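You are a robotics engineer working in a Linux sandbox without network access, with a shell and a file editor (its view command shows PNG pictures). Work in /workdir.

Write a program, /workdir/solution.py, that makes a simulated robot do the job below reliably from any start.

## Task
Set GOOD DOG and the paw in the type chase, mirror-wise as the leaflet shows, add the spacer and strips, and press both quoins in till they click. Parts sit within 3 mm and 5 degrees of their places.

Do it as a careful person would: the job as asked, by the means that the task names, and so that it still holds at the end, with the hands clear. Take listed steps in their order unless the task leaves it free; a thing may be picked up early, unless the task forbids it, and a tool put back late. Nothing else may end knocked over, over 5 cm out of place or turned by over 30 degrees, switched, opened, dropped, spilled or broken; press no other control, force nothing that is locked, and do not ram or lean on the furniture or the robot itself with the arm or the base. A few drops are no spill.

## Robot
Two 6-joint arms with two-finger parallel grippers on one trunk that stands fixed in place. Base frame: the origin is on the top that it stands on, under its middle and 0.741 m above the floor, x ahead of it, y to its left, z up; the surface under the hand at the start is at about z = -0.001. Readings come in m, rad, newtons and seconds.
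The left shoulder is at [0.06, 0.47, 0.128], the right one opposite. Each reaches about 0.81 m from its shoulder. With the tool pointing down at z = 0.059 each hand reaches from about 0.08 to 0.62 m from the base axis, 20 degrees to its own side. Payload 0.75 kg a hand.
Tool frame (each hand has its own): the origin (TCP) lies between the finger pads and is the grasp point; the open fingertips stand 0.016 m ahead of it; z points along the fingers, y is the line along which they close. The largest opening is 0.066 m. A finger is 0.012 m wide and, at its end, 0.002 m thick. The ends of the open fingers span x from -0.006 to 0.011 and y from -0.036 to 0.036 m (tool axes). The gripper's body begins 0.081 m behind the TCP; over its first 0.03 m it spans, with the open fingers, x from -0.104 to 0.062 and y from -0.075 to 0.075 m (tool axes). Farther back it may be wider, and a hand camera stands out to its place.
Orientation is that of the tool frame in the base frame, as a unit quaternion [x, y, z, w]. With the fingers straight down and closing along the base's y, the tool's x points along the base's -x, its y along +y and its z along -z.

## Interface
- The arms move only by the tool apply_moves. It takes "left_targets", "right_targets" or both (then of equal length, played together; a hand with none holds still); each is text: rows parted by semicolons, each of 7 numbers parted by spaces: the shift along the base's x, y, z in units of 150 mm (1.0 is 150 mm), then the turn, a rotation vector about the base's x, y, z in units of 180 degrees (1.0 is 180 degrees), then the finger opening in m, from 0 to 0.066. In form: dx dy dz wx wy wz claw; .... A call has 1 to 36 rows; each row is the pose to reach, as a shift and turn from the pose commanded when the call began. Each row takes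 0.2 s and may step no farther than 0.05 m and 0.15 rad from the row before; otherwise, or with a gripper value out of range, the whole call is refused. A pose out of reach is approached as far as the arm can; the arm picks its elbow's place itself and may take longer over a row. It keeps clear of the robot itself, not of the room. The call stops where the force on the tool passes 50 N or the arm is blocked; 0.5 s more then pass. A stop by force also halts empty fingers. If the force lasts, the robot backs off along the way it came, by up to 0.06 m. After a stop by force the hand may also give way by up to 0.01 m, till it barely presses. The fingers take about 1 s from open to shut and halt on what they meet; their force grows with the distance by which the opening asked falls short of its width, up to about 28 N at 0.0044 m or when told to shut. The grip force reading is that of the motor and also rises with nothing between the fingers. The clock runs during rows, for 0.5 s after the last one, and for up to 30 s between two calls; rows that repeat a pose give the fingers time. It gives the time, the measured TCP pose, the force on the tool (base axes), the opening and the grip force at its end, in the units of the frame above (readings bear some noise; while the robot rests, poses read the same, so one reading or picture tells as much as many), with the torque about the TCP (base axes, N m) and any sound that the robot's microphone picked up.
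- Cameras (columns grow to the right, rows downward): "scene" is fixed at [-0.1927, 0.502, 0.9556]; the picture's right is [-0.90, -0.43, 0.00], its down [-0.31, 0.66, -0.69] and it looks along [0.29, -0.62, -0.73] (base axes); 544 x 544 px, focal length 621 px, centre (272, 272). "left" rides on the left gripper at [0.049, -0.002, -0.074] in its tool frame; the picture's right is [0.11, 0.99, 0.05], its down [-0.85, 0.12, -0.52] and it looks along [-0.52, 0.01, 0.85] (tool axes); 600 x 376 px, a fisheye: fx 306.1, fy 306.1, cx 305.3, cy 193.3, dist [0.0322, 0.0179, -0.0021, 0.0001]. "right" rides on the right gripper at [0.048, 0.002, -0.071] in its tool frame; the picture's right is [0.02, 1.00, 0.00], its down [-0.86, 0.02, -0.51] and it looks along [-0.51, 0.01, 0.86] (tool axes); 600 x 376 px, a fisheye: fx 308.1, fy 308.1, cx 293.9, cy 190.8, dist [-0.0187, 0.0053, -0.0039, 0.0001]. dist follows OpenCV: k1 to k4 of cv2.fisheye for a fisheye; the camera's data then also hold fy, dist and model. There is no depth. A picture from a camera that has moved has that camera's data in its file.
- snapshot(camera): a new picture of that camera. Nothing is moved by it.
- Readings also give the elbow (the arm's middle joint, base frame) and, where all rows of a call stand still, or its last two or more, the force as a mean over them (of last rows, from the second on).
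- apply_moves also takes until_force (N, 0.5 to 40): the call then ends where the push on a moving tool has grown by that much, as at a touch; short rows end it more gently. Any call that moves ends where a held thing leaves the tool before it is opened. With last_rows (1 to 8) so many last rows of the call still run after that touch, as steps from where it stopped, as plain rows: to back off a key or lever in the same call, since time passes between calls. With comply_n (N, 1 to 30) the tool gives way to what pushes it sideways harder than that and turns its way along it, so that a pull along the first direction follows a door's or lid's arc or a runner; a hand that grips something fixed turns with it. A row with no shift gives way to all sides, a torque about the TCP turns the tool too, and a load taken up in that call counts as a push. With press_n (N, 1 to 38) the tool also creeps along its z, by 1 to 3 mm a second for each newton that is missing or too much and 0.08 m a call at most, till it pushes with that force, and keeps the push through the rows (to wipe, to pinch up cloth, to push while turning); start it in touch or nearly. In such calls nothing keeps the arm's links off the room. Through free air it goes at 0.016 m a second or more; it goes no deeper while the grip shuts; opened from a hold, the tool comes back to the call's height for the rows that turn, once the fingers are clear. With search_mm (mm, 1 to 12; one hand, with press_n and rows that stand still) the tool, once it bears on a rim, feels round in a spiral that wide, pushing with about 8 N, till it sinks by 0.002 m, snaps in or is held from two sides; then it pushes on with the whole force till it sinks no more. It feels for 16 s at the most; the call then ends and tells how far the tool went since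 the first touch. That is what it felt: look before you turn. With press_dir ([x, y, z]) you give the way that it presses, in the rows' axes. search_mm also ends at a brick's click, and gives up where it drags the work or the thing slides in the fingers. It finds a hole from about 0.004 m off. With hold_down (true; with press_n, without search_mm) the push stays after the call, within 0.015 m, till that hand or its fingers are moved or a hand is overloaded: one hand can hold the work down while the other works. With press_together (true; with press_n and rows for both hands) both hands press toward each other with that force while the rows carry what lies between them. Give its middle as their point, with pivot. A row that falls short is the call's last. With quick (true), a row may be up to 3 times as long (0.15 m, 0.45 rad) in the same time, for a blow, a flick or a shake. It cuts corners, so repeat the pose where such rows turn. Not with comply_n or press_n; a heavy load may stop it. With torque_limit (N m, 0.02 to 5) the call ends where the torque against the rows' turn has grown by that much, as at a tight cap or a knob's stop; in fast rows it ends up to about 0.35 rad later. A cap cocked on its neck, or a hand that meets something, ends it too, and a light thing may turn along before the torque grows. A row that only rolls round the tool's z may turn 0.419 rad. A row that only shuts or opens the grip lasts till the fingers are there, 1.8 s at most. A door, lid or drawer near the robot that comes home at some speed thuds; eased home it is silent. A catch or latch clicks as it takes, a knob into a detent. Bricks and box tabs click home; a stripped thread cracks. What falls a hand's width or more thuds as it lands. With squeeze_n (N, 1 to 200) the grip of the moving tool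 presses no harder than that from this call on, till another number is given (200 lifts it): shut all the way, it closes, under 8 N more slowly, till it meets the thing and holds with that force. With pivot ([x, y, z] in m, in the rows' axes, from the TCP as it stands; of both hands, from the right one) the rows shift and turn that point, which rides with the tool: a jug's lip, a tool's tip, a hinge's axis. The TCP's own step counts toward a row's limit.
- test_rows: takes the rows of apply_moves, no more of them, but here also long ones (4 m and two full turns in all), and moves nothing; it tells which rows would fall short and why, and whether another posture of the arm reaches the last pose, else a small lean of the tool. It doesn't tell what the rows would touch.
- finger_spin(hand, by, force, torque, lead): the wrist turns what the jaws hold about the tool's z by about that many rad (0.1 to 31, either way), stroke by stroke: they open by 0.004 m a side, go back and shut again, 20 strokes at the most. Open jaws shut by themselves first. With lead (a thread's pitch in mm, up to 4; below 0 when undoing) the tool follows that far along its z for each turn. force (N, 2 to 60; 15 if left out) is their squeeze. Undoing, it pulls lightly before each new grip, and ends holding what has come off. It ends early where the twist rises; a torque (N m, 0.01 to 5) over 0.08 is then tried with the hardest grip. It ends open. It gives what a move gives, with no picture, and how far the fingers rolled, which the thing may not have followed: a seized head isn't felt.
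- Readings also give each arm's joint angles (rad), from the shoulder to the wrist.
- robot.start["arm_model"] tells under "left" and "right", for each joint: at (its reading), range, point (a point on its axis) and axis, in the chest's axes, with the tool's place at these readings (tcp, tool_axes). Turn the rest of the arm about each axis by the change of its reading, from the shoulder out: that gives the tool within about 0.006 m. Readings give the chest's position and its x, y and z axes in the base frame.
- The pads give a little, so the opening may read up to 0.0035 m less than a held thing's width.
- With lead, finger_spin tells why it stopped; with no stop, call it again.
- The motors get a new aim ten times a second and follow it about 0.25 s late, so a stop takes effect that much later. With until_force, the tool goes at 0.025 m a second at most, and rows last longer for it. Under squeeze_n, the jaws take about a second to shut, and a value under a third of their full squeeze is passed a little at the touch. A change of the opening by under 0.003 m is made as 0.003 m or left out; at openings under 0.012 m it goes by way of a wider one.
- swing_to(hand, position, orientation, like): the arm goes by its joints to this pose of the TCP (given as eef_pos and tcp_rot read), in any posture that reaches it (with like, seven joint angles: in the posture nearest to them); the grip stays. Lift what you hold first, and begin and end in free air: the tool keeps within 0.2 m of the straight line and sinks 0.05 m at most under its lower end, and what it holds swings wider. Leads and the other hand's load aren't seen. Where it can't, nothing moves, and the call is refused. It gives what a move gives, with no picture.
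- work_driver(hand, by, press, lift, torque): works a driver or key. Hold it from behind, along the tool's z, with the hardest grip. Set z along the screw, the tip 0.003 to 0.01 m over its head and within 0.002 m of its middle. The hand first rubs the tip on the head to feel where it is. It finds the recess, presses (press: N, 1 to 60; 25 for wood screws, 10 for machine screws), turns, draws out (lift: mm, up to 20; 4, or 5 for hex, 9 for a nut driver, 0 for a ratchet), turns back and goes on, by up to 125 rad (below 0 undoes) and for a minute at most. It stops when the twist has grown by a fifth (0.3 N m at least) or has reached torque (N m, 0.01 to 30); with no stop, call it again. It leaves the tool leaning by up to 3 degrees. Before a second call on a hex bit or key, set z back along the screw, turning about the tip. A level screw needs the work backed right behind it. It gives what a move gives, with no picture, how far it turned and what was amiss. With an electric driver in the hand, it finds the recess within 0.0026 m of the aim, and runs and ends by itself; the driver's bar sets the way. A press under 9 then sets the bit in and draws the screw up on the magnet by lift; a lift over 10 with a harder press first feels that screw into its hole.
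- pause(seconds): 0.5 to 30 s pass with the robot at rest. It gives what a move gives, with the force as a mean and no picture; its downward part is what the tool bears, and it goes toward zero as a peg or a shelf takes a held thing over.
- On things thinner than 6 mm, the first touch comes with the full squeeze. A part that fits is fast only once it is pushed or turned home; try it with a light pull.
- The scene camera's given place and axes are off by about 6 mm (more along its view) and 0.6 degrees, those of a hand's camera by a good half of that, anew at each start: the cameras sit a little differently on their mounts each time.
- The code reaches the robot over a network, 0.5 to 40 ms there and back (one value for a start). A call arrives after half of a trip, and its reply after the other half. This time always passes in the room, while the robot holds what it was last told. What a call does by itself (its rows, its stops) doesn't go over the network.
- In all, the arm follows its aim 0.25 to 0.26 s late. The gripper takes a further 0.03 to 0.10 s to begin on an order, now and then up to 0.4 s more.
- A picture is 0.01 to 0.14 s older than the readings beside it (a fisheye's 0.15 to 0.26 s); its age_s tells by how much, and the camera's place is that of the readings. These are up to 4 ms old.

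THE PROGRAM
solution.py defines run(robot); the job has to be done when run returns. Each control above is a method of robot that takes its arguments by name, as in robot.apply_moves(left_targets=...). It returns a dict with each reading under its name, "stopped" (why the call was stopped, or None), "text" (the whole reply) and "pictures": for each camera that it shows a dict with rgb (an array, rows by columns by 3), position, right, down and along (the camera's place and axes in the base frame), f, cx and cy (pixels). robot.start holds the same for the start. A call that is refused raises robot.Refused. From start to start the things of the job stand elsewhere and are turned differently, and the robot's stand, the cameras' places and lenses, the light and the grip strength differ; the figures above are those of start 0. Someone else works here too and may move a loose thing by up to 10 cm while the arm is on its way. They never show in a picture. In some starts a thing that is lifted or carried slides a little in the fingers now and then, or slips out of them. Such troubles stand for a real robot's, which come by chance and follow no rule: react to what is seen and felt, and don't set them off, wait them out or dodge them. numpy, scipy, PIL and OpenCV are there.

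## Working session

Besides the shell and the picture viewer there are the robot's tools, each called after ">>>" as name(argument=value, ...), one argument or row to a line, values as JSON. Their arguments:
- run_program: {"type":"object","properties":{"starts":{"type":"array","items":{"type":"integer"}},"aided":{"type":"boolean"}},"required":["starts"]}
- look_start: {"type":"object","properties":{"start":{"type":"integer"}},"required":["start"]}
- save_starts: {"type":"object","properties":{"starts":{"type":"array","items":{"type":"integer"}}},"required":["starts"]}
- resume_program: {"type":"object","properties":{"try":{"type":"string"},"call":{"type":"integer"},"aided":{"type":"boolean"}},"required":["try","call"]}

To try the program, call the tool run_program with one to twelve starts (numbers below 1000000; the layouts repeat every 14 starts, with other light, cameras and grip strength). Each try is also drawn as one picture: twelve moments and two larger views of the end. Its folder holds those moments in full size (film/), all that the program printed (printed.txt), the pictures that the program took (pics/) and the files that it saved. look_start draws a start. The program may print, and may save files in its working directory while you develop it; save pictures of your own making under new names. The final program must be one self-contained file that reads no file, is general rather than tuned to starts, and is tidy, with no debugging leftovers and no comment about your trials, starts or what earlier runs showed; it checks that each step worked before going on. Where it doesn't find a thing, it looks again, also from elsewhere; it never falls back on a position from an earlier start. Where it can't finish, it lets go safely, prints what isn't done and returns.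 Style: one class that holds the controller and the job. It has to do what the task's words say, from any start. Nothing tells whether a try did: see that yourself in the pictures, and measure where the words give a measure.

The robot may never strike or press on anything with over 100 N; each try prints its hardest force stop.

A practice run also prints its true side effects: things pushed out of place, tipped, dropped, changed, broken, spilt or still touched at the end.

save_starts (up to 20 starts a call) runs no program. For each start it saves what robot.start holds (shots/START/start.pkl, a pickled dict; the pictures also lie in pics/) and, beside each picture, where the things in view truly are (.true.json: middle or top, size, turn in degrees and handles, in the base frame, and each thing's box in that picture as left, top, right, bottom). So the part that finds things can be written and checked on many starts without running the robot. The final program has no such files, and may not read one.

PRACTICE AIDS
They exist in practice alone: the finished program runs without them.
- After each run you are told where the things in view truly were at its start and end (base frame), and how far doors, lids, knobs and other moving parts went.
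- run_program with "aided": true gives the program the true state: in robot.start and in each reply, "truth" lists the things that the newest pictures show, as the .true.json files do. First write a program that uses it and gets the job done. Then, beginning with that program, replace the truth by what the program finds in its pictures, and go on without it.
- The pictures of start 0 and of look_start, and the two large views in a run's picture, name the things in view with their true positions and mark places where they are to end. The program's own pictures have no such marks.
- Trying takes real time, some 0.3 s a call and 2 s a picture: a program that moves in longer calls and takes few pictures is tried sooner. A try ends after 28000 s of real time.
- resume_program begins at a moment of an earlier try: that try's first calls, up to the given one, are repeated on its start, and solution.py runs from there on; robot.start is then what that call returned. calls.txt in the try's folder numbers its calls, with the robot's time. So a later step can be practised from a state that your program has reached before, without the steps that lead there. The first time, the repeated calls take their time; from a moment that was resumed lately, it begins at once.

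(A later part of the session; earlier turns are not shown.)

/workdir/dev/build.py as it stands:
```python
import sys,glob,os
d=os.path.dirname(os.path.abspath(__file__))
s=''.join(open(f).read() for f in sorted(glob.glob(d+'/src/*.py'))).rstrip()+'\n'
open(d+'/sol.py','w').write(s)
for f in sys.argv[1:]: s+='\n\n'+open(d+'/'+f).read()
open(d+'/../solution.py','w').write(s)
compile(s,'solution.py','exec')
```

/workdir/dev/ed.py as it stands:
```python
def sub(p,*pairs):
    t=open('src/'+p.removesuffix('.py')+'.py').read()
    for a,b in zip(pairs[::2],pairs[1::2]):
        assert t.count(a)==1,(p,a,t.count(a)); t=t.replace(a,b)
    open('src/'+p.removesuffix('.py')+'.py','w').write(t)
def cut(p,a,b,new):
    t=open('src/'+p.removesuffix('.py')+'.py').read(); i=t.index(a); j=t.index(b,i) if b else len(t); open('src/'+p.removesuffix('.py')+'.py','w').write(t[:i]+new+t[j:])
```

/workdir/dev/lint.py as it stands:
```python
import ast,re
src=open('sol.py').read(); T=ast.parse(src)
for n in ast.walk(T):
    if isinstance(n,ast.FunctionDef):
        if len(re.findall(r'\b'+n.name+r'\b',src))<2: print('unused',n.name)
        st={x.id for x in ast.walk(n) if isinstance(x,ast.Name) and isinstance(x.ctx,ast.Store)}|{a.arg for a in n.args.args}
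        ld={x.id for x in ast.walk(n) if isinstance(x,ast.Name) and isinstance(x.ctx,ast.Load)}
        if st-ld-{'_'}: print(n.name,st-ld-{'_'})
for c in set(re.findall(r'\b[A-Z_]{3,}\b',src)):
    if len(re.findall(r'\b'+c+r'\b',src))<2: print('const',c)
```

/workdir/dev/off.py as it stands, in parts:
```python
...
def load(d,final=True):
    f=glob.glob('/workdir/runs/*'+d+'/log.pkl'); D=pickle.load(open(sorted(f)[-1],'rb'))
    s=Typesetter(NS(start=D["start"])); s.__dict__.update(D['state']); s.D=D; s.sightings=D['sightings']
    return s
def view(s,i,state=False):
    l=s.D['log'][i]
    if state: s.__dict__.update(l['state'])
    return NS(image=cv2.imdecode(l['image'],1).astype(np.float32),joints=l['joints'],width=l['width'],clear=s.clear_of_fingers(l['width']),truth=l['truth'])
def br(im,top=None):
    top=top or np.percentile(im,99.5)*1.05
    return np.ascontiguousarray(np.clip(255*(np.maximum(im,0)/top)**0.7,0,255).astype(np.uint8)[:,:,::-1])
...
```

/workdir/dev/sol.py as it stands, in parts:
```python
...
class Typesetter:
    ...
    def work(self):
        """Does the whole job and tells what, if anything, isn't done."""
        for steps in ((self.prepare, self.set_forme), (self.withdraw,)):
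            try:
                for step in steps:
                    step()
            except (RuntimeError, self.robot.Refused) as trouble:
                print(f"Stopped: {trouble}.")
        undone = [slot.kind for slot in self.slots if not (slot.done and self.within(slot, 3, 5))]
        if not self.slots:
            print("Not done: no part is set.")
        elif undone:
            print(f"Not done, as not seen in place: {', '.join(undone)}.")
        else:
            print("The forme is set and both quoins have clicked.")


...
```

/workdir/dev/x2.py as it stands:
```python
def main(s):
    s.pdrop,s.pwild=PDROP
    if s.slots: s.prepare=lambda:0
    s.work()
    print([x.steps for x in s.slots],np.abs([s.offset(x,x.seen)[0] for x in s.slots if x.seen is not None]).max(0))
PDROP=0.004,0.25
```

>>> run_program(
  starts=[227,228,229,230,231,232,233,234],
  aided=true,
)

```text
start 227: the program ran to its end; ended at 901 s after 456 calls; force stops 0; side effects: none; picture: runs/034_start227/film.png
truly, at the start (base frame, m): letter d block middle [0.27, -0.43, 0.01], turned -105.0 degrees; letter o block middle [0.327, -0.018, 0.01], turned 9.0 degrees; letter o block middle [0.365, -0.314, 0.01], turned 78.0 degrees; letter g block middle [0.215, -0.018, 0.01], turned -114.0 degrees; paw type block middle [0.179, -0.279, 0.01], turned 105.0 degrees; letter g block middle [0.247, -0.086, 0.01], turned -172.0 degrees; letter o block middle [0.251, -0.162, 0.01], turned -84.0 degrees; letter d block middle [0.313, -0.391, 0.01], turned 3.0 degrees; blue line spacer middle [0.375, 0.034, 0.006], turned -90.0 degrees; short wooden strip middle [0.462, -0.329, 0.006], turned -64.0 degrees; long wooden strip middle [0.446, -0.001, 0.006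], turned -100.0 degrees; short quoin middle [0.454, -0.269, 0.009], turned -92.0 degrees; long quoin middle [0.393, -0.418, 0.009], turned -99.0 degrees; carousel pole middle [0.255, 0.523, 0.061], turned -87.0 degrees; carousel pole middle [0.253, 0.561, 0.061], turned -87.0 degrees; carousel deck middle [0.347, 0.38, 0.093], turned -87.0 degrees
truly, at the end (base frame, m): letter d block middle [0.369, -0.185, 0.016], turned -87.0 degrees; letter o block middle [0.408, -0.155, 0.016], turned -87.0 degrees; letter o block middle [0.368, -0.159, 0.016], turned 93.0 degrees; letter g block middle [0.366, -0.132, 0.016], turned -87.0 degrees; paw type block middle [0.365, -0.105, 0.016], turned -87.0 degrees; letter g block middle [0.41, -0.182, 0.016], turned -87.0 degrees; letter o block middle [0.407, -0.127, 0.016], turned -87.0 degrees; letter d block middle [0.406, -0.101, 0.016], turned -87.0 degrees; blue line spacer middle [0.387, -0.143, 0.013], turned -87.0 degrees; short wooden strip middle [0.39, -0.203, 0.013], turned 3.0 degrees; long wooden strip middle [0.346, -0.152, 0.013], turned -87.0 degrees; short quoin middle [0.39, -0.22, 0.016], turned -88.0 degrees; long quoin middle [0.329, -0.149, 0.016], turned -87.0 degrees; carousel pole middle [0.255, 0.523, 0.061], turned -87.0 degrees; carousel pole middle [0.253, 0.561, 0.061], turned -87.0 degrees; carousel deck middle [0.347, 0.38, 0.093], turned -87.0 degrees
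The forme is set and both quoins have clicked.
[2, 2, 2, 2, 2, 2, 2, 2, 2, 2, 2, 2, 2] [1.01 0.54 0.  ]
real 699 cpu 43 looks 88

start 228: the program ran to its end; ended at 906 s after 469 calls; force stops 0; side effects: none; picture: runs/034_start228/film.png
truly, at the start (base frame, m): letter o block middle [0.154, -0.132, 0.005], turned 26.0 degrees; letter o block middle [0.257, -0.285, 0.005], turned 94.0 degrees; letter g block middle [0.141, -0.057, 0.005], turned -57.0 degrees; paw type block middle [0.18, -0.225, 0.005], turned 58.0 degrees; letter g block middle [0.203, -0.02, 0.005], turned 164.0 degrees; letter o block middle [0.317, -0.033, 0.005], turned -82.0 degrees; letter d block middle [0.192, -0.402, 0.005], turned 19.0 degrees; blue line spacer middle [0.406, 0.056, 0.002], turned -98.0 degrees; short wooden strip middle [0.323, -0.294, 0.002], turned -93.0 degrees; long wooden strip middle [0.419, -0.076, 0.002], turned -83.0 degrees; short quoin middle [0.412, -0.171, 0.004], turned -80.0 degrees; long quoin middle [0.336, -0.407, 0.004], turned -65.0 degrees; blue card dog middle [0.287, 0.164, 0.008], turned 85.0 degrees; red card dog middle [0.239, 0.162, 0.008], turned -88.0 degrees; green card dog middle [0.191, 0.163, 0.008], turned -88.0 degrees; leaflet middle [0.552, -0.104, 0.121], turned -91.0 degrees
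truly, at the end (base frame, m): letter d block middle [0.3, -0.178, 0.011], turned -92.0 degrees; letter o block middle [0.301, -0.155, 0.011], turned 88.0 degrees; letter o block middle [0.338, -0.154, 0.011], turned 88.0 degrees; letter g block middle [0.337, -0.178, 0.011], turned -92.0 degrees; paw type block middle [0.302, -0.105, 0.011], turned -92.0 degrees; letter g block middle [0.301, -0.13, 0.011], turned -92.0 degrees; letter o block middle [0.339, -0.128, 0.011], turned -92.0 degrees; letter d block middle [0.339, -0.105, 0.011], turned -92.0 degrees; blue line spacer middle [0.32, -0.141, 0.008], turned -92.0 degrees; short wooden strip middle [0.318, -0.196, 0.008], turned -2.0 degrees; long wooden strip middle [0.281, -0.147, 0.008], turned -92.0 degrees; short quoin middle [0.317, -0.211, 0.01], turned -92.0 degrees; long quoin middle [0.266, -0.143, 0.01], turned -92.0 degrees; carousel deck middle [0.319, 0.384, 0.089], turned -92.0 degrees; carousel flag middle [0.21, 0.462, 0.014], turned -2.0 degrees; carousel column middle [0.306, 0.635, 0.041], turned -92.0 degrees
The forme is set and both quoins have clicked.
[2, 2, 2, 2, 2, 2, 3, 2, 2, 2, 2, 2, 2] [1.27 0.43 0.  ]
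real 740 cpu 56 looks 103

start 229: the program ran to its end; ended at 1456 s after 714 calls; force stops 0; side effects: none; picture: runs/034_start229/film.png
truly, at the start (base frame, m): letter d block middle [0.114, -0.323, 0.003], turned -84.0 degrees; letter o block middle [0.202, -0.149, 0.003], turned 15.0 degrees; letter o block middle [0.155, -0.275, 0.003], turned 111.0 degrees; letter g block middle [0.272, -0.054, 0.003], turned -82.0 degrees; paw type block middle [0.169, -0.203, 0.003], turned 115.0 degrees; letter g block middle [0.321, -0.055, 0.003], turned -150.0 degrees; letter o block middle [0.283, -0.002, 0.003], turned -98.0 degrees; letter d block middle [0.248, -0.438, 0.003], turned -8.0 degrees; blue line spacer middle [0.351, 0.042, 0.001], turned -102.0 degrees; short wooden strip middle [0.234, -0.297, 0.001], turned -131.0 degrees; long wooden strip middle [0.416, 0.042, 0.001], turned -59.0 degrees; short quoin middle [0.408, -0.27, 0.003], turned -118.0 degrees; long quoin middle [0.402, -0.393, 0.003], turned -70.0 degrees; blue card dog middle [0.303, 0.154, 0.007], turned 81.0 degrees; red card dog middle [0.255, 0.155, 0.007], turned -92.0 degrees; green card dog middle [0.208, 0.161, 0.007], turned -92.0 degrees
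truly, at the end (base frame, m): letter d block middle [0.333, -0.119, 0.009], turned -96.0 degrees; letter o block middle [0.33, -0.142, 0.009], turned 84.0 degrees; letter o block middle [0.291, -0.165, 0.009], turned 84.0 degrees; letter g block middle [0.294, -0.141, 0.009], turned -96.0 degrees; paw type block middle [0.297, -0.117, 0.009], turned -96.0 degrees; letter g block middle [0.325, -0.19, 0.009], turned -96.0 degrees; letter o block middle [0.328, -0.166, 0.009], turned -96.0 degrees; letter d block middle [0.289, -0.187, 0.009], turned -96.0 degrees; blue line spacer middle [0.311, -0.153, 0.006], turned -96.0 degrees; short wooden strip middle [0.305, -0.206, 0.006], turned 174.0 degrees; long wooden strip middle [0.273, -0.156, 0.006], turned 84.0 degrees; short quoin middle [0.303, -0.22, 0.009], turned -97.0 degrees; long quoin middle [0.259, -0.151, 0.009], turned -96.0 degrees; carousel deck middle [0.353, 0.371, 0.086], turned -96.0 degrees; carousel flag middle [0.249, 0.458, 0.013], turned -6.0 degrees; leaflet middle [0.542, -0.306, 0.119], turned -97.0 degrees
The forme is set and both quoins have clicked.
[2, 2, 2, 2, 2, 4, 2, 2, 5, 2, 3, 2, 2] [1.01 0.63 0.  ]
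real 1308 cpu 227 looks 195

start 230: the program ran to its end; ended at 2169 s after 1071 calls; force stops 0; side effects: none; picture: runs/034_start230/film.png
truly, at the start (base frame, m): letter d block middle [0.16, -0.34, 0.011], turned -63.0 degrees; letter o block middle [0.186, -0.091, 0.011], turned 6.0 degrees; letter o block middle [0.273, -0.26, 0.011], turned 104.0 degrees; letter g block middle [0.074, -0.046, 0.011], turned -102.0 degrees; paw type block middle [0.114, -0.167, 0.011], turned 96.0 degrees; letter g block middle [0.164, 0.018, 0.011], turned -174.0 degrees; letter o block middle [0.232, 0.001, 0.011], turned -63.0 degrees; letter d block middle [0.284, -0.394, 0.011], turned 3.0 degrees; blue line spacer middle [0.338, 0.021, 0.008], turned -98.0 degrees; short wooden strip middle [0.224, -0.271, 0.008], turned -86.0 degrees; long wooden strip middle [0.427, 0.018, 0.008], turned -93.0 degrees; short quoin middle [0.387, -0.247, 0.01], turned -80.0 degrees; long quoin middle [0.378, -0.421, 0.01], turned -78.0 degrees; blue card dog middle [0.28, 0.172, 0.013], turned 88.0 degrees; red card dog middle [0.232, 0.168, 0.013], turned -85.0 degrees; green card dog middle [0.184, 0.168, 0.013], turned -85.0 degrees
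truly, at the end (base frame, m): letter d block middle [0.305, -0.17, 0.017], turned -89.0 degrees; letter o block middle [0.345, -0.143, 0.017], turned -89.0 degrees; letter o block middle [0.345, -0.115, 0.017], turned 91.0 degrees; letter g block middle [0.304, -0.119, 0.017], turned -89.0 degrees; paw type block middle [0.304, -0.093, 0.017], turned -89.0 degrees; letter g block middle [0.345, -0.169, 0.017], turned -89.0 degrees; letter o block middle [0.305, -0.145, 0.017], turned -89.0 degrees; letter d block middle [0.344, -0.09, 0.017], turned -89.0 degrees; blue line spacer middle [0.325, -0.13, 0.014], turned -89.0 degrees; short wooden strip middle [0.325, -0.189, 0.014], turned 0.0 degrees; long wooden strip middle [0.283, -0.139, 0.014], turned -90.0 degrees; short quoin middle [0.325, -0.205, 0.017], turned -89.0 degrees; long quoin middle [0.268, -0.134, 0.017], turned -89.0 degrees; carousel deck middle [0.304, 0.394, 0.09], turned -89.0 degrees; leaflet middle [0.571, -0.237, 0.123], turned -90.0 degrees; leaflet middle [0.578, 0.396, 0.123], turned -89.0 degrees
The forme is set and both quoins have clicked.
[3, 2, 2, 3, 2, 2, 9, 2, 2, 5, 2, 2, 3] [1.11 0.63 0.  ]
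real 1967 cpu 375 looks 328

start 231: the program ran to its end; ended at 1409 s after 692 calls; force stops 0; side effects: none; picture: runs/034_start231/film.png
truly, at the start (base frame, m): letter d block middle [0.04, -0.311, 0.001], turned -61.0 degrees; letter o block middle [0.19, -0.138, 0.001], turned 10.0 degrees; letter o block middle [0.192, -0.263, 0.001], turned 49.0 degrees; letter g block middle [0.116, -0.061, 0.001], turned -125.0 degrees; paw type block middle [0.165, -0.314, 0.001], turned 127.0 degrees; letter g block middle [0.276, 0.082, 0.001], turned -175.0 degrees; letter o block middle [0.168, -0.055, 0.001], turned -71.0 degrees; letter d block middle [0.356, -0.337, 0.001], turned 34.0 degrees; blue line spacer middle [0.333, -0.006, -0.002], turned -102.0 degrees; short wooden strip middle [0.317, -0.328, -0.002], turned -102.0 degrees; long wooden strip middle [0.396, -0.051, -0.002], turned -124.0 degrees; short quoin middle [0.383, -0.264, 0.001], turned -97.0 degrees; long quoin middle [0.311, -0.429, 0.001], turned -120.0 degrees; blue card dog middle [0.301, 0.142, 0.005], turned 80.0 degrees; red card dog middle [0.253, 0.145, 0.005], turned -93.0 degrees; green card dog middle [0.206, 0.15, 0.005], turned -93.0 degrees
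truly, at the end (base frame, m): letter d block middle [0.282, -0.198, 0.007], turned -97.0 degrees; letter o block middle [0.323, -0.154, 0.007], turned -97.0 degrees; letter o block middle [0.32, -0.178, 0.007], turned 83.0 degrees; letter g block middle [0.317, -0.201, 0.007], turned -97.0 degrees; paw type block middle [0.29, -0.13, 0.007], turned -97.0 degrees; letter g block middle [0.288, -0.153, 0.007], turned -97.0 degrees; letter o block middle [0.285, -0.176, 0.007], turned -97.0 degrees; letter d block middle [0.326, -0.132, 0.007], turned -97.0 degrees; blue line spacer middle [0.304, -0.165, 0.004], turned -97.0 degrees; short wooden strip middle [0.298, -0.217, 0.004], turned -7.0 degrees; long wooden strip middle [0.267, -0.167, 0.004], turned -97.0 degrees; short quoin middle [0.296, -0.231, 0.006], turned -98.0 degrees; long quoin middle [0.254, -0.162, 0.006], turned -97.0 degrees; carousel pole middle [0.286, 0.517, 0.052], turned -97.0 degrees; carousel pole middle [0.249, 0.521, 0.052], turned -97.0 degrees; carousel pole middle [0.29, 0.553, 0.052], turned -97.0 degrees
The forme is set and both quoins have clicked.
[2, 2, 2, 2, 2, 5, 2, 5, 2, 2, 2, 2, 2] [1.02 0.52 0.  ]
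real 1234 cpu 194 looks 178

start 232: the program ran to its end; ended at 1031 s after 532 calls; force stops 0; side effects: none; picture: runs/034_start232/film.png
truly, at the start (base frame, m): letter d block middle [0.204, -0.325, 0.003], turned -114.0 degrees; letter o block middle [0.172, -0.137, 0.003], turned -30.0 degrees; letter o block middle [0.112, -0.241, 0.003], turned 64.0 degrees; letter g block middle [0.237, 0.048, 0.003], turned -75.0 degrees; paw type block middle [0.157, -0.195, 0.003], turned 81.0 degrees; letter g block middle [0.155, 0.009, 0.003], turned 175.0 degrees; letter o block middle [0.187, -0.053, 0.003], turned -79.0 degrees; letter d block middle [0.166, -0.388, 0.003], turned -17.0 degrees; blue line spacer middle [0.382, 0.021, -0.001], turned -68.0 degrees; short wooden strip middle [0.246, -0.336, -0.001], turned -96.0 degrees; long wooden strip middle [0.379, -0.122, -0.001], turned -79.0 degrees; short quoin middle [0.375, -0.305, 0.002], turned -88.0 degrees; long quoin middle [0.335, -0.452, 0.002], turned -74.0 degrees; carousel pole middle [0.325, 0.51, 0.053], turned -101.0 degrees; carousel pole middle [0.332, 0.547, 0.053], turned -101.0 degrees; carousel pole middle [0.288, 0.517, 0.053], turned -101.0 degrees
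truly, at the end (base frame, m): letter d block middle [0.327, -0.136, 0.009], turned -101.0 degrees; letter o block middle [0.323, -0.16, 0.009], turned -101.0 degrees; letter o block middle [0.28, -0.18, 0.009], turned 79.0 degrees; letter g block middle [0.285, -0.156, 0.009], turned -101.0 degrees; paw type block middle [0.29, -0.131, 0.009], turned -101.0 degrees; letter g block middle [0.314, -0.21, 0.009], turned -101.0 degrees; letter o block middle [0.318, -0.185, 0.009], turned -101.0 degrees; letter d block middle [0.276, -0.204, 0.009], turned -101.0 degrees; blue line spacer middle [0.302, -0.17, 0.005], turned -101.0 degrees; short wooden strip middle [0.291, -0.225, 0.005], turned -10.0 degrees; long wooden strip middle [0.262, -0.17, 0.005], turned -101.0 degrees; short quoin middle [0.288, -0.24, 0.008], turned -100.0 degrees; long quoin middle [0.248, -0.163, 0.008], turned -100.0 degrees; carousel pole middle [0.325, 0.51, 0.053], turned -101.0 degrees; carousel pole middle [0.332, 0.547, 0.053], turned -101.0 degrees; carousel pole middle [0.288, 0.517, 0.053], turned -101.0 degrees
The forme is set and both quoins have clicked.
[2, 2, 3, 2, 2, 2, 4, 2, 2, 2, 2, 2, 2] [1.12 0.39 0.  ]
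real 853 cpu 81 looks 110

start 233: the program ran to its end; ended at 942 s after 481 calls; force stops 0; side effects: none; picture: runs/034_start233/film.png
truly, at the start (base frame, m): letter d block middle [0.211, -0.271, 0.012], turned -97.0 degrees; letter o block middle [0.272, 0.005, 0.012], turned 37.0 degrees; letter o block middle [0.2, -0.186, 0.012], turned 60.0 degrees; letter g block middle [0.147, 0.019, 0.012], turned -87.0 degrees; paw type block middle [0.136, -0.21, 0.012], turned 124.0 degrees; letter g block middle [0.267, 0.077, 0.012], turned -169.0 degrees; letter o block middle [0.212, 0.013, 0.012], turned -62.0 degrees; letter d block middle [0.277, -0.283, 0.012], turned 28.0 degrees; blue line spacer middle [0.341, 0.062, 0.009], turned -74.0 degrees; short wooden strip middle [0.352, -0.282, 0.009], turned -117.0 degrees; long wooden strip middle [0.406, 0.084, 0.009], turned -85.0 degrees; short quoin middle [0.414, -0.281, 0.012], turned -119.0 degrees; long quoin middle [0.427, -0.349, 0.012], turned -49.0 degrees; carousel deck middle [0.317, 0.414, 0.091], turned -88.0 degrees; leaflet middle [0.59, 0.422, 0.131], turned -88.0 degrees; carousel ceiling middle [0.411, 0.602, 0.015], turned -88.0 degrees
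truly, at the end (base frame, m): letter d block middle [0.328, -0.15, 0.019], turned -88.0 degrees; letter o block middle [0.367, -0.093, 0.019], turned 92.0 degrees; letter o block middle [0.368, -0.121, 0.019], turned 92.0 degrees; letter g block middle [0.327, -0.098, 0.019], turned -88.0 degrees; paw type block middle [0.326, -0.071, 0.019], turned -88.0 degrees; letter g block middle [0.369, -0.148, 0.019], turned -88.0 degrees; letter o block middle [0.328, -0.124, 0.019], turned -88.0 degrees; letter d block middle [0.367, -0.068, 0.019], turned -88.0 degrees; blue line spacer middle [0.348, -0.109, 0.015], turned -88.0 degrees; short wooden strip middle [0.349, -0.169, 0.015], turned -178.0 degrees; long wooden strip middle [0.306, -0.118, 0.015], turned -88.0 degrees; short quoin middle [0.349, -0.185, 0.018], turned -88.0 degrees; long quoin middle [0.29, -0.114, 0.018], turned -88.0 degrees; carousel deck middle [0.317, 0.414, 0.091], turned -88.0 degrees; leaflet middle [0.59, 0.422, 0.131], turned -88.0 degrees; carousel ceiling middle [0.411, 0.602, 0.015], turned -88.0 degrees
The forme is set and both quoins have clicked.
[2, 2, 2, 2, 3, 2, 2, 2, 2, 2, 2, 2, 2] [0.96 0.66 0.  ]
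real 740 cpu 43 looks 110

start 234: the program ran to its end; ended at 1176 s after 591 calls; force stops 0; side effects: none; picture: runs/034_start234/film.png
truly, at the start (base frame, m): letter d block middle [0.128, -0.314, 0.001], turned -106.0 degrees; letter o block middle [0.257, -0.117, 0.001], turned -22.0 degrees; letter o block middle [0.197, -0.271, 0.001], turned 89.0 degrees; letter g block middle [0.332, 0.052, 0.001], turned -83.0 degrees; paw type block middle [0.155, -0.247, 0.001], turned 105.0 degrees; letter g block middle [0.226, -0.041, 0.001], turned -166.0 degrees; letter o block middle [0.18, -0.114, 0.001], turned -81.0 degrees; letter d block middle [0.318, -0.421, 0.001], turned 12.0 degrees; blue line spacer middle [0.384, -0.037, -0.002], turned -86.0 degrees; short wooden strip middle [0.384, -0.401, -0.002], turned -114.0 degrees; long wooden strip middle [0.448, -0.042, -0.002], turned -115.0 degrees; short quoin middle [0.368, -0.317, 0.001], turned -122.0 degrees; long quoin middle [0.285, -0.488, 0.001], turned -107.0 degrees; carousel pole middle [0.326, 0.489, 0.053], turned -97.0 degrees; carousel pole middle [0.331, 0.526, 0.053], turned -97.0 degrees; carousel pole middle [0.289, 0.494, 0.053], turned -97.0 degrees
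truly, at the end (base frame, m): letter d block middle [0.326, -0.225, 0.007], turned -97.0 degrees; letter o block middle [0.367, -0.18, 0.007], turned -97.0 degrees; letter o block middle [0.364, -0.205, 0.007], turned 83.0 degrees; letter g block middle [0.331, -0.179, 0.007], turned -97.0 degrees; paw type block middle [0.334, -0.156, 0.007], turned -97.0 degrees; letter g block middle [0.362, -0.228, 0.007], turned -97.0 degrees; letter o block middle [0.329, -0.202, 0.007], turned -97.0 degrees; letter d block middle [0.37, -0.158, 0.007], turned -97.0 degrees; blue line spacer middle [0.348, -0.191, 0.004], turned -97.0 degrees; short wooden strip middle [0.342, -0.243, 0.004], turned -7.0 degrees; long wooden strip middle [0.311, -0.194, 0.004], turned -97.0 degrees; short quoin middle [0.34, -0.258, 0.006], turned -97.0 degrees; long quoin middle [0.297, -0.188, 0.006], turned -97.0 degrees; carousel pole middle [0.326, 0.489, 0.053], turned -97.0 degrees; carousel pole middle [0.331, 0.526, 0.053], turned -97.0 degrees; carousel pole middle [0.289, 0.494, 0.053], turned -97.0 degrees
The forme is set and both quoins have clicked.
[2, 2, 2, 2, 2, 2, 3, 2, 2, 2, 2, 2, 7] [1.2  0.69 0.  ]
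real 940 cpu 74 looks 113
```

```bash
cd /workdir/dev; for s in 229 230 233 234; do echo "== $s"; python3 tr.py 034_start$s | cut -c1-110; done; grep -c DROP ../runs/034*/trace.txt
```

```text
== 229
199 DROP paw [-21. -37.  46.]
201 mv lay.travel [-28.9 -21.7   1. ] w0.0 FAILED
213/53 TRACE paw  [ 281 -159    8] up[0 1 0] 0.81 | true [ 283 -159   10] 90
213 plan paw: t12 y143 c89 A54; t17 y143 c82 A48
239/58 TRACE paw  [ 152 -102    2] up[0 0 1] 0.83 | true [ 155 -101    3] 0
279 DROP G [-21. -11.  26.]
281 mv <genexpr>.settle [-0.2 -1.2 -0.2] w0.0 FAILED
293/70 TRACE G  [ 283 -150    8] up[0 0 1] 0.88 | true [ 286 -149    9] 0
341 DROP D [273. -19.  41.]
344 mv lay.travel [ -26.1 -232.7   25.7] w0.0 FAILED
357/82 TRACE D  None | true [ 373 -366    5] 90
425/115 TRACE D  None | true [ 333 -119    9] 0
433/119 TRACE D  None | true [ 333 -119    9] 0
441/123 TRACE D  None | true [ 333 -119    9] 0
449/127 TRACE D  None | true [ 333 -119    9] 0
457/131 TRACE D  None | true [ 333 -119    9] 0
465/135 TRACE D  None | true [ 333 -119    9] 0
473/139 TRACE D  None | true [ 333 -119    9] 0
481/143 TRACE D  None | true [ 333 -119    9] 0
489/147 TRACE D  [ 370 -365    2] up[0 1 0] 0.77 | true [ 373 -366    5] 90
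489 plan D: t24 y104 c49 A42; t25 y104 c48 A42
513/152 TRACE D  [159 -97   4] up[1 0 0] 0.71 | true [160 -95   3] 90
513 plan D: t17 y148 c28 A48; t17 y148 c27 A48
534/157 TRACE D  [ 177 -103    4] up[0 0 1] 0.80 | true [ 178 -102    3] 0
595 plan long strip: t14 y123 c41 A14; t14 y122 c41 A14
616/172 TRACE long strip  [153 -96   2] up[0 0 1] 0.92 | true [156 -95   1] 0
656 DROP short quoin [53. 13. 25.]
658 mv <genexpr>.settle [ 0.8 -1.6 -1.2] w0.0 FAILED
670/184 TRACE short quoin  [ 300 -221   10] up[0 0 1] 0.93 | true [ 303 -220   10] 0
== 230
52 DROP D [ 193. -150.   35.]
54 mv lay.travel [-180.1 -248.5  -11. ] w0.0 FAILED
66/27 TRACE D  [ 171 -351   10] up[-1  0  0] 0.74 | true [ 169 -354   10] 90
158 DROP G [-10.  -3.  46.]
160 mv lay.travel [-37.5  41.6  -0.4] w0.0 FAILED
172/48 TRACE G  [ 306 -134   17] up[0 0 1] 0.86 | true [ 305 -137   17] 0
262 TEXT ["right hand out of reach, approached as far as the arm can: row 6 (row 6: the arm would meet the rob
262 mv pick.settle [ 0.7 -0.3  2.4] w39.0 FAILED
267 DROP G [-19.  -6.  44.]
270 mv <genexpr>.settle [-12.8  -0.4  32.4] w0.0 FAILED
273 TEXT ['right hand out of reach, approached as far as the arm can: row 3 (row 3: joint 5 at its end (1 is a
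273 mv let_go [-6.3 -1.5 -3. ] w65.9 FAILED
282/70 TRACE G  None | true [ 280 -121   23] 26
351/103 TRACE G  None | true [ 280 -121   23] 26
359/107 TRACE G  None | true [ 345 -169   17] 0
367/111 TRACE G  None | true [ 280 -121   23] 26
375/115 TRACE G  None | true [ 280 -121   23] 26
383/119 TRACE G  None | true [ 280 -121   23] 26
391/123 TRACE G  None | true [ 345 -169   17] 0
399/127 TRACE G  None | true [ 345 -169   17] 0
407/131 TRACE G  None | true [ 280 -121   23] 26
417/135 TRACE G  None | true [ 280 -121   23] 26
426/139 TRACE G  None | true [ 345 -169   17] 0
435/143 TRACE G  None | true [ 280 -121   23] 26
444/147 TRACE G  None | true [ 345 -169   17] 0
453/151 TRACE G  None | true [ 345 -169   17] 0
462/155 TRACE G  None | true [ 280 -121   23] 26
472/159 TRACE G  [ 169 -351   33] up[0 1 0] 0.57 | true [ 345 -169   17] 0
472 plan G: t37 y81 c17 A36; t37 y82 c14 A36
480 plan G: t25 y83 c15 A48; t25 y75 c19 A48
503/165 TRACE G  [ 126 -156   12] up[-1  0  0] 0.66 | true [ 280 -121   23] 26
503 plan G: t27 y62 c46 A42; t27 y61 c46 A42
526/170 TRACE G  [ 140 -144    8] up[-1  0  0] 0.56 | true [ 280 -121   23] 26
526 plan G: t25 y48 c58 A42; t24 y47 c62 A42
551/175 TRACE G  [ 125 -106    8] up[0 0 1] 0.58 | true [ 280 -121   23] 26
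620/209 TRACE G  None | true [ 280 -121   23] 26
630/213 TRACE G  None | true [ 280 -121   23] 26
638/217 TRACE G  None | true [ 280 -121   23] 26
646/221 TRACE G  None | true [ 280 -121   23] 26
654/225 TRACE G  [ 279 -118   19] up[ 0 -1 -1] 0.62 | true [ 280 -121   23] 26
654 plan G: t47 y18 c8 A60; t48 y18 c10 A60
666 plan G: t54 y17 c-1 A54
668 meas confirm G None
737/260 TRACE G  [ 285 -120   17] up[0 0 1] 0.85 | true [ 284 -123   17] 0
743 DROP G [-24. -26.  27.]
(57 lines, 12 bad)
== 233
203 plan spacer: t0 y107 c14 ; t12 y-73 c79 ; t12 y-73 c80 
426 DROP short quoin [60. 16. 40.]
428 mv <genexpr>.settle [ 0.3 -0.2 -0.6] w0.0 FAILED
440/99 TRACE short quoin  [ 351 -179   20] up[0 0 1] 0.92 | true [ 350 -185   19] 0
== 234
204 meas confirm paw None
295 DROP O [  3. -11.  11.]
297 mv lay [-0.  -1.3  0.2] w23.1 FAILED
329 DROP D [ 28. -10.  13.]
331 mv lay [ 0.  -0.5  1.9] w23.1 FAILED
442 plan long quoin: t18 y74 c20 A18; t18 y74 c20 A18
465/84 TRACE long quoin  [156 -99  -2] up[0 0 1] 0.85 | true [ 162 -102    1] 0
472 DROP long quoin [ -61. -143.   47.]
474 mv lay.travel [-100.4   61.4    1.6] w0.0 FAILED
486/90 TRACE long quoin  [ 173 -122   -5] up[ 0 -1  0] 0.85 | true [ 180 -124   -3] 90
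486 plan long quoin: t31 y-26 c37 A52; t31 y-26 c38 A52
508/95 TRACE long quoin  [ 212 -128   -4] up[0 1 0] 0.76 | true [ 219 -131   -3] 90
508 plan long quoin: t31 y-173 c28 A52; t31 y-173 c30 A52
518 DROP long quoin [ -62. -111.   45.]
521 mv put_aside.travel [-12.5 -13.9  52.2] w0.0 FAILED
532/100 TRACE long quoin  [237 -81  -4] up[0 1 0] 0.91 | true [244 -85  -3] 90
532 plan long quoin: t31 y43 c29 A52; t29 y43 c33 A52
542 DROP long quoin [ -80. -181.    6.]
544 mv put_aside [-0.1 -0.7 -0.3] w49.6 FAILED
556/105 TRACE long quoin  [158 -99  -1] up[0 0 1] 0.91 | true [ 165 -102    1] 0
../runs/034_start227/trace.txt:2
../runs/034_start228/trace.txt:2
../runs/034_start229/trace.txt:4
../runs/034_start230/trace.txt:8
../runs/034_start231/trace.txt:4
../runs/034_start232/trace.txt:4
../runs/034_start233/trace.txt:1
../runs/034_start234/trace.txt:5
```

```bash
cd /workdir/dev; cat > t.py <<'E'
from off import *
s=load('033_start216'); v=view(s,54); a=br(v.image)
s2=load('033_start222'); b=br(view(s2,37).image)
sc=cv2.imread('/workdir/runs/033_start216/pics/000_scene.png') 
import os; print(os.listdir('/workdir/runs/033_start216/film'))
if sc is None: sc=cv2.imread('/workdir/start0/pics/000_scene.png')
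sc=cv2.resize(sc,(752,752))
cv2.imwrite('/workdir/v/a.png',np.hstack([np.vstack([a,b]),sc]))
for n in range(241,248): print(n,s.D['calls'][n-1][3].get('right_contact_force'))
for n in range(132,139): print(n,s2.D['calls'][n-1][3].get('right_contact_force'))
E
python3 t.py
```

```text
['07_398s.png', '05_229s.png', '06_286s.png', '04_159s.png', '01_41s.png', '09_690s.png', '02_76s.png', '00_0s.png', '10_809s.png', '11_930s.png', '03_108s.png', '08_552s.png']
241 [0.4, -7.3, -0.1]
242 None
243 [0.7, 0.7, 3.3]
244 [0.2, 0.0, 3.4]
245 [0.3, -0.4, 2.6]
246 [-0.4, 0.1, -5.2]
247 [-4.9, -4.8, -0.6]
132 [-0.4, -6.8, -0.2]
133 None
134 [1.1, 0.5, 2.6]
135 [0.1, 1.0, 2.2]
136 [0.6, 1.1, 2.2]
137 [0.0, 0.1, -3.6]
138 [0.2, 0.6, -4.2]
```

View /workdir/v/a.png

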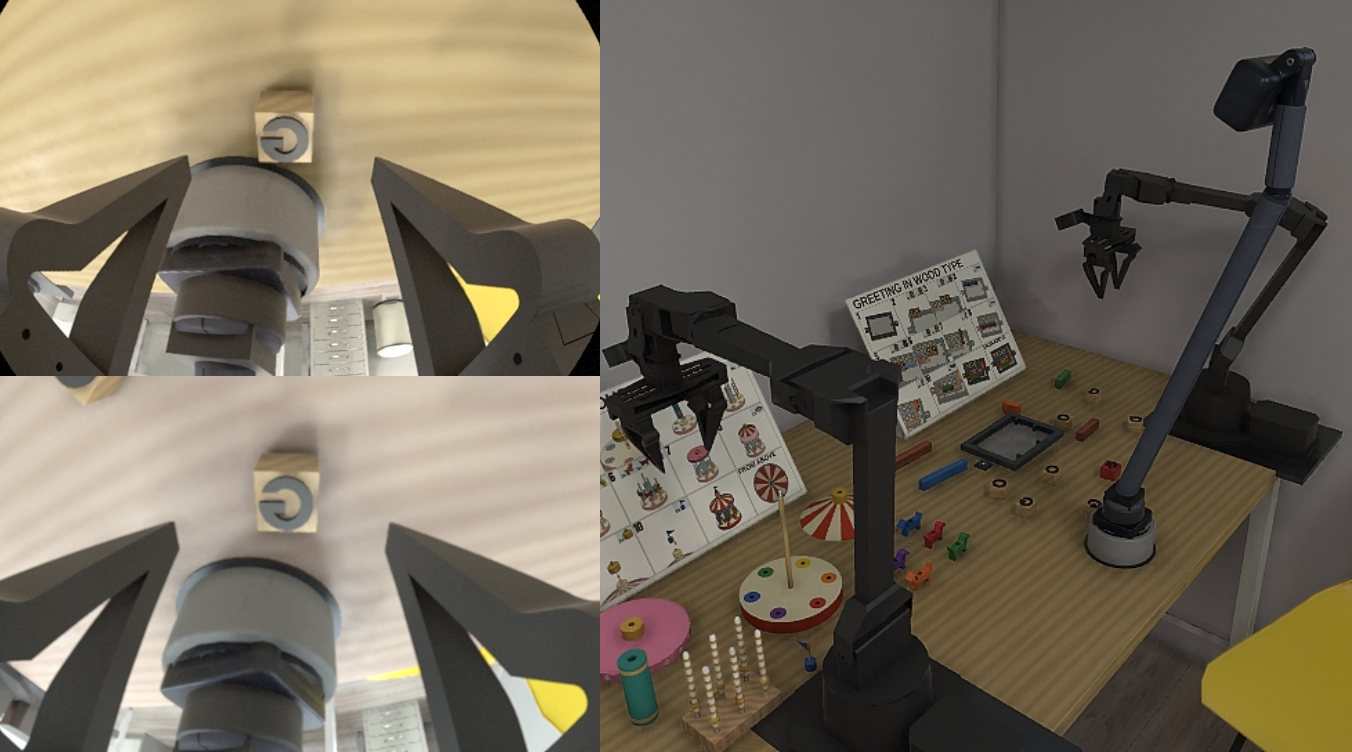

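```bash
cd /workdir/dev; sed -i 's/^PDROP=.*/PDROP=0,0/' x2.py; python3 - <<'E'
from ed import *
sub('j_job',"except (RuntimeError, self.robot.Refused)","except (RuntimeError, ValueError, self.robot.Refused)")
E
python3 build.py; awk 'length>120' sol.py; python3 lint.py | grep -v const; cmp sol.py ../solution.py && cp sol.py solution_035.py; rm -rf src_035; cp -r src src_035; grep -n -i -E "truth|open\(|pickle|trial|debug|run 0|start [0-9]" ../solution.py; wc ../solution.py; python3 -c "import numpy as np; print(issubclass(np.linalg.LinAlgError, ValueError))"
```

```text
unused run
unused __init__
 1523 10452 85637 ../solution.py
True
```

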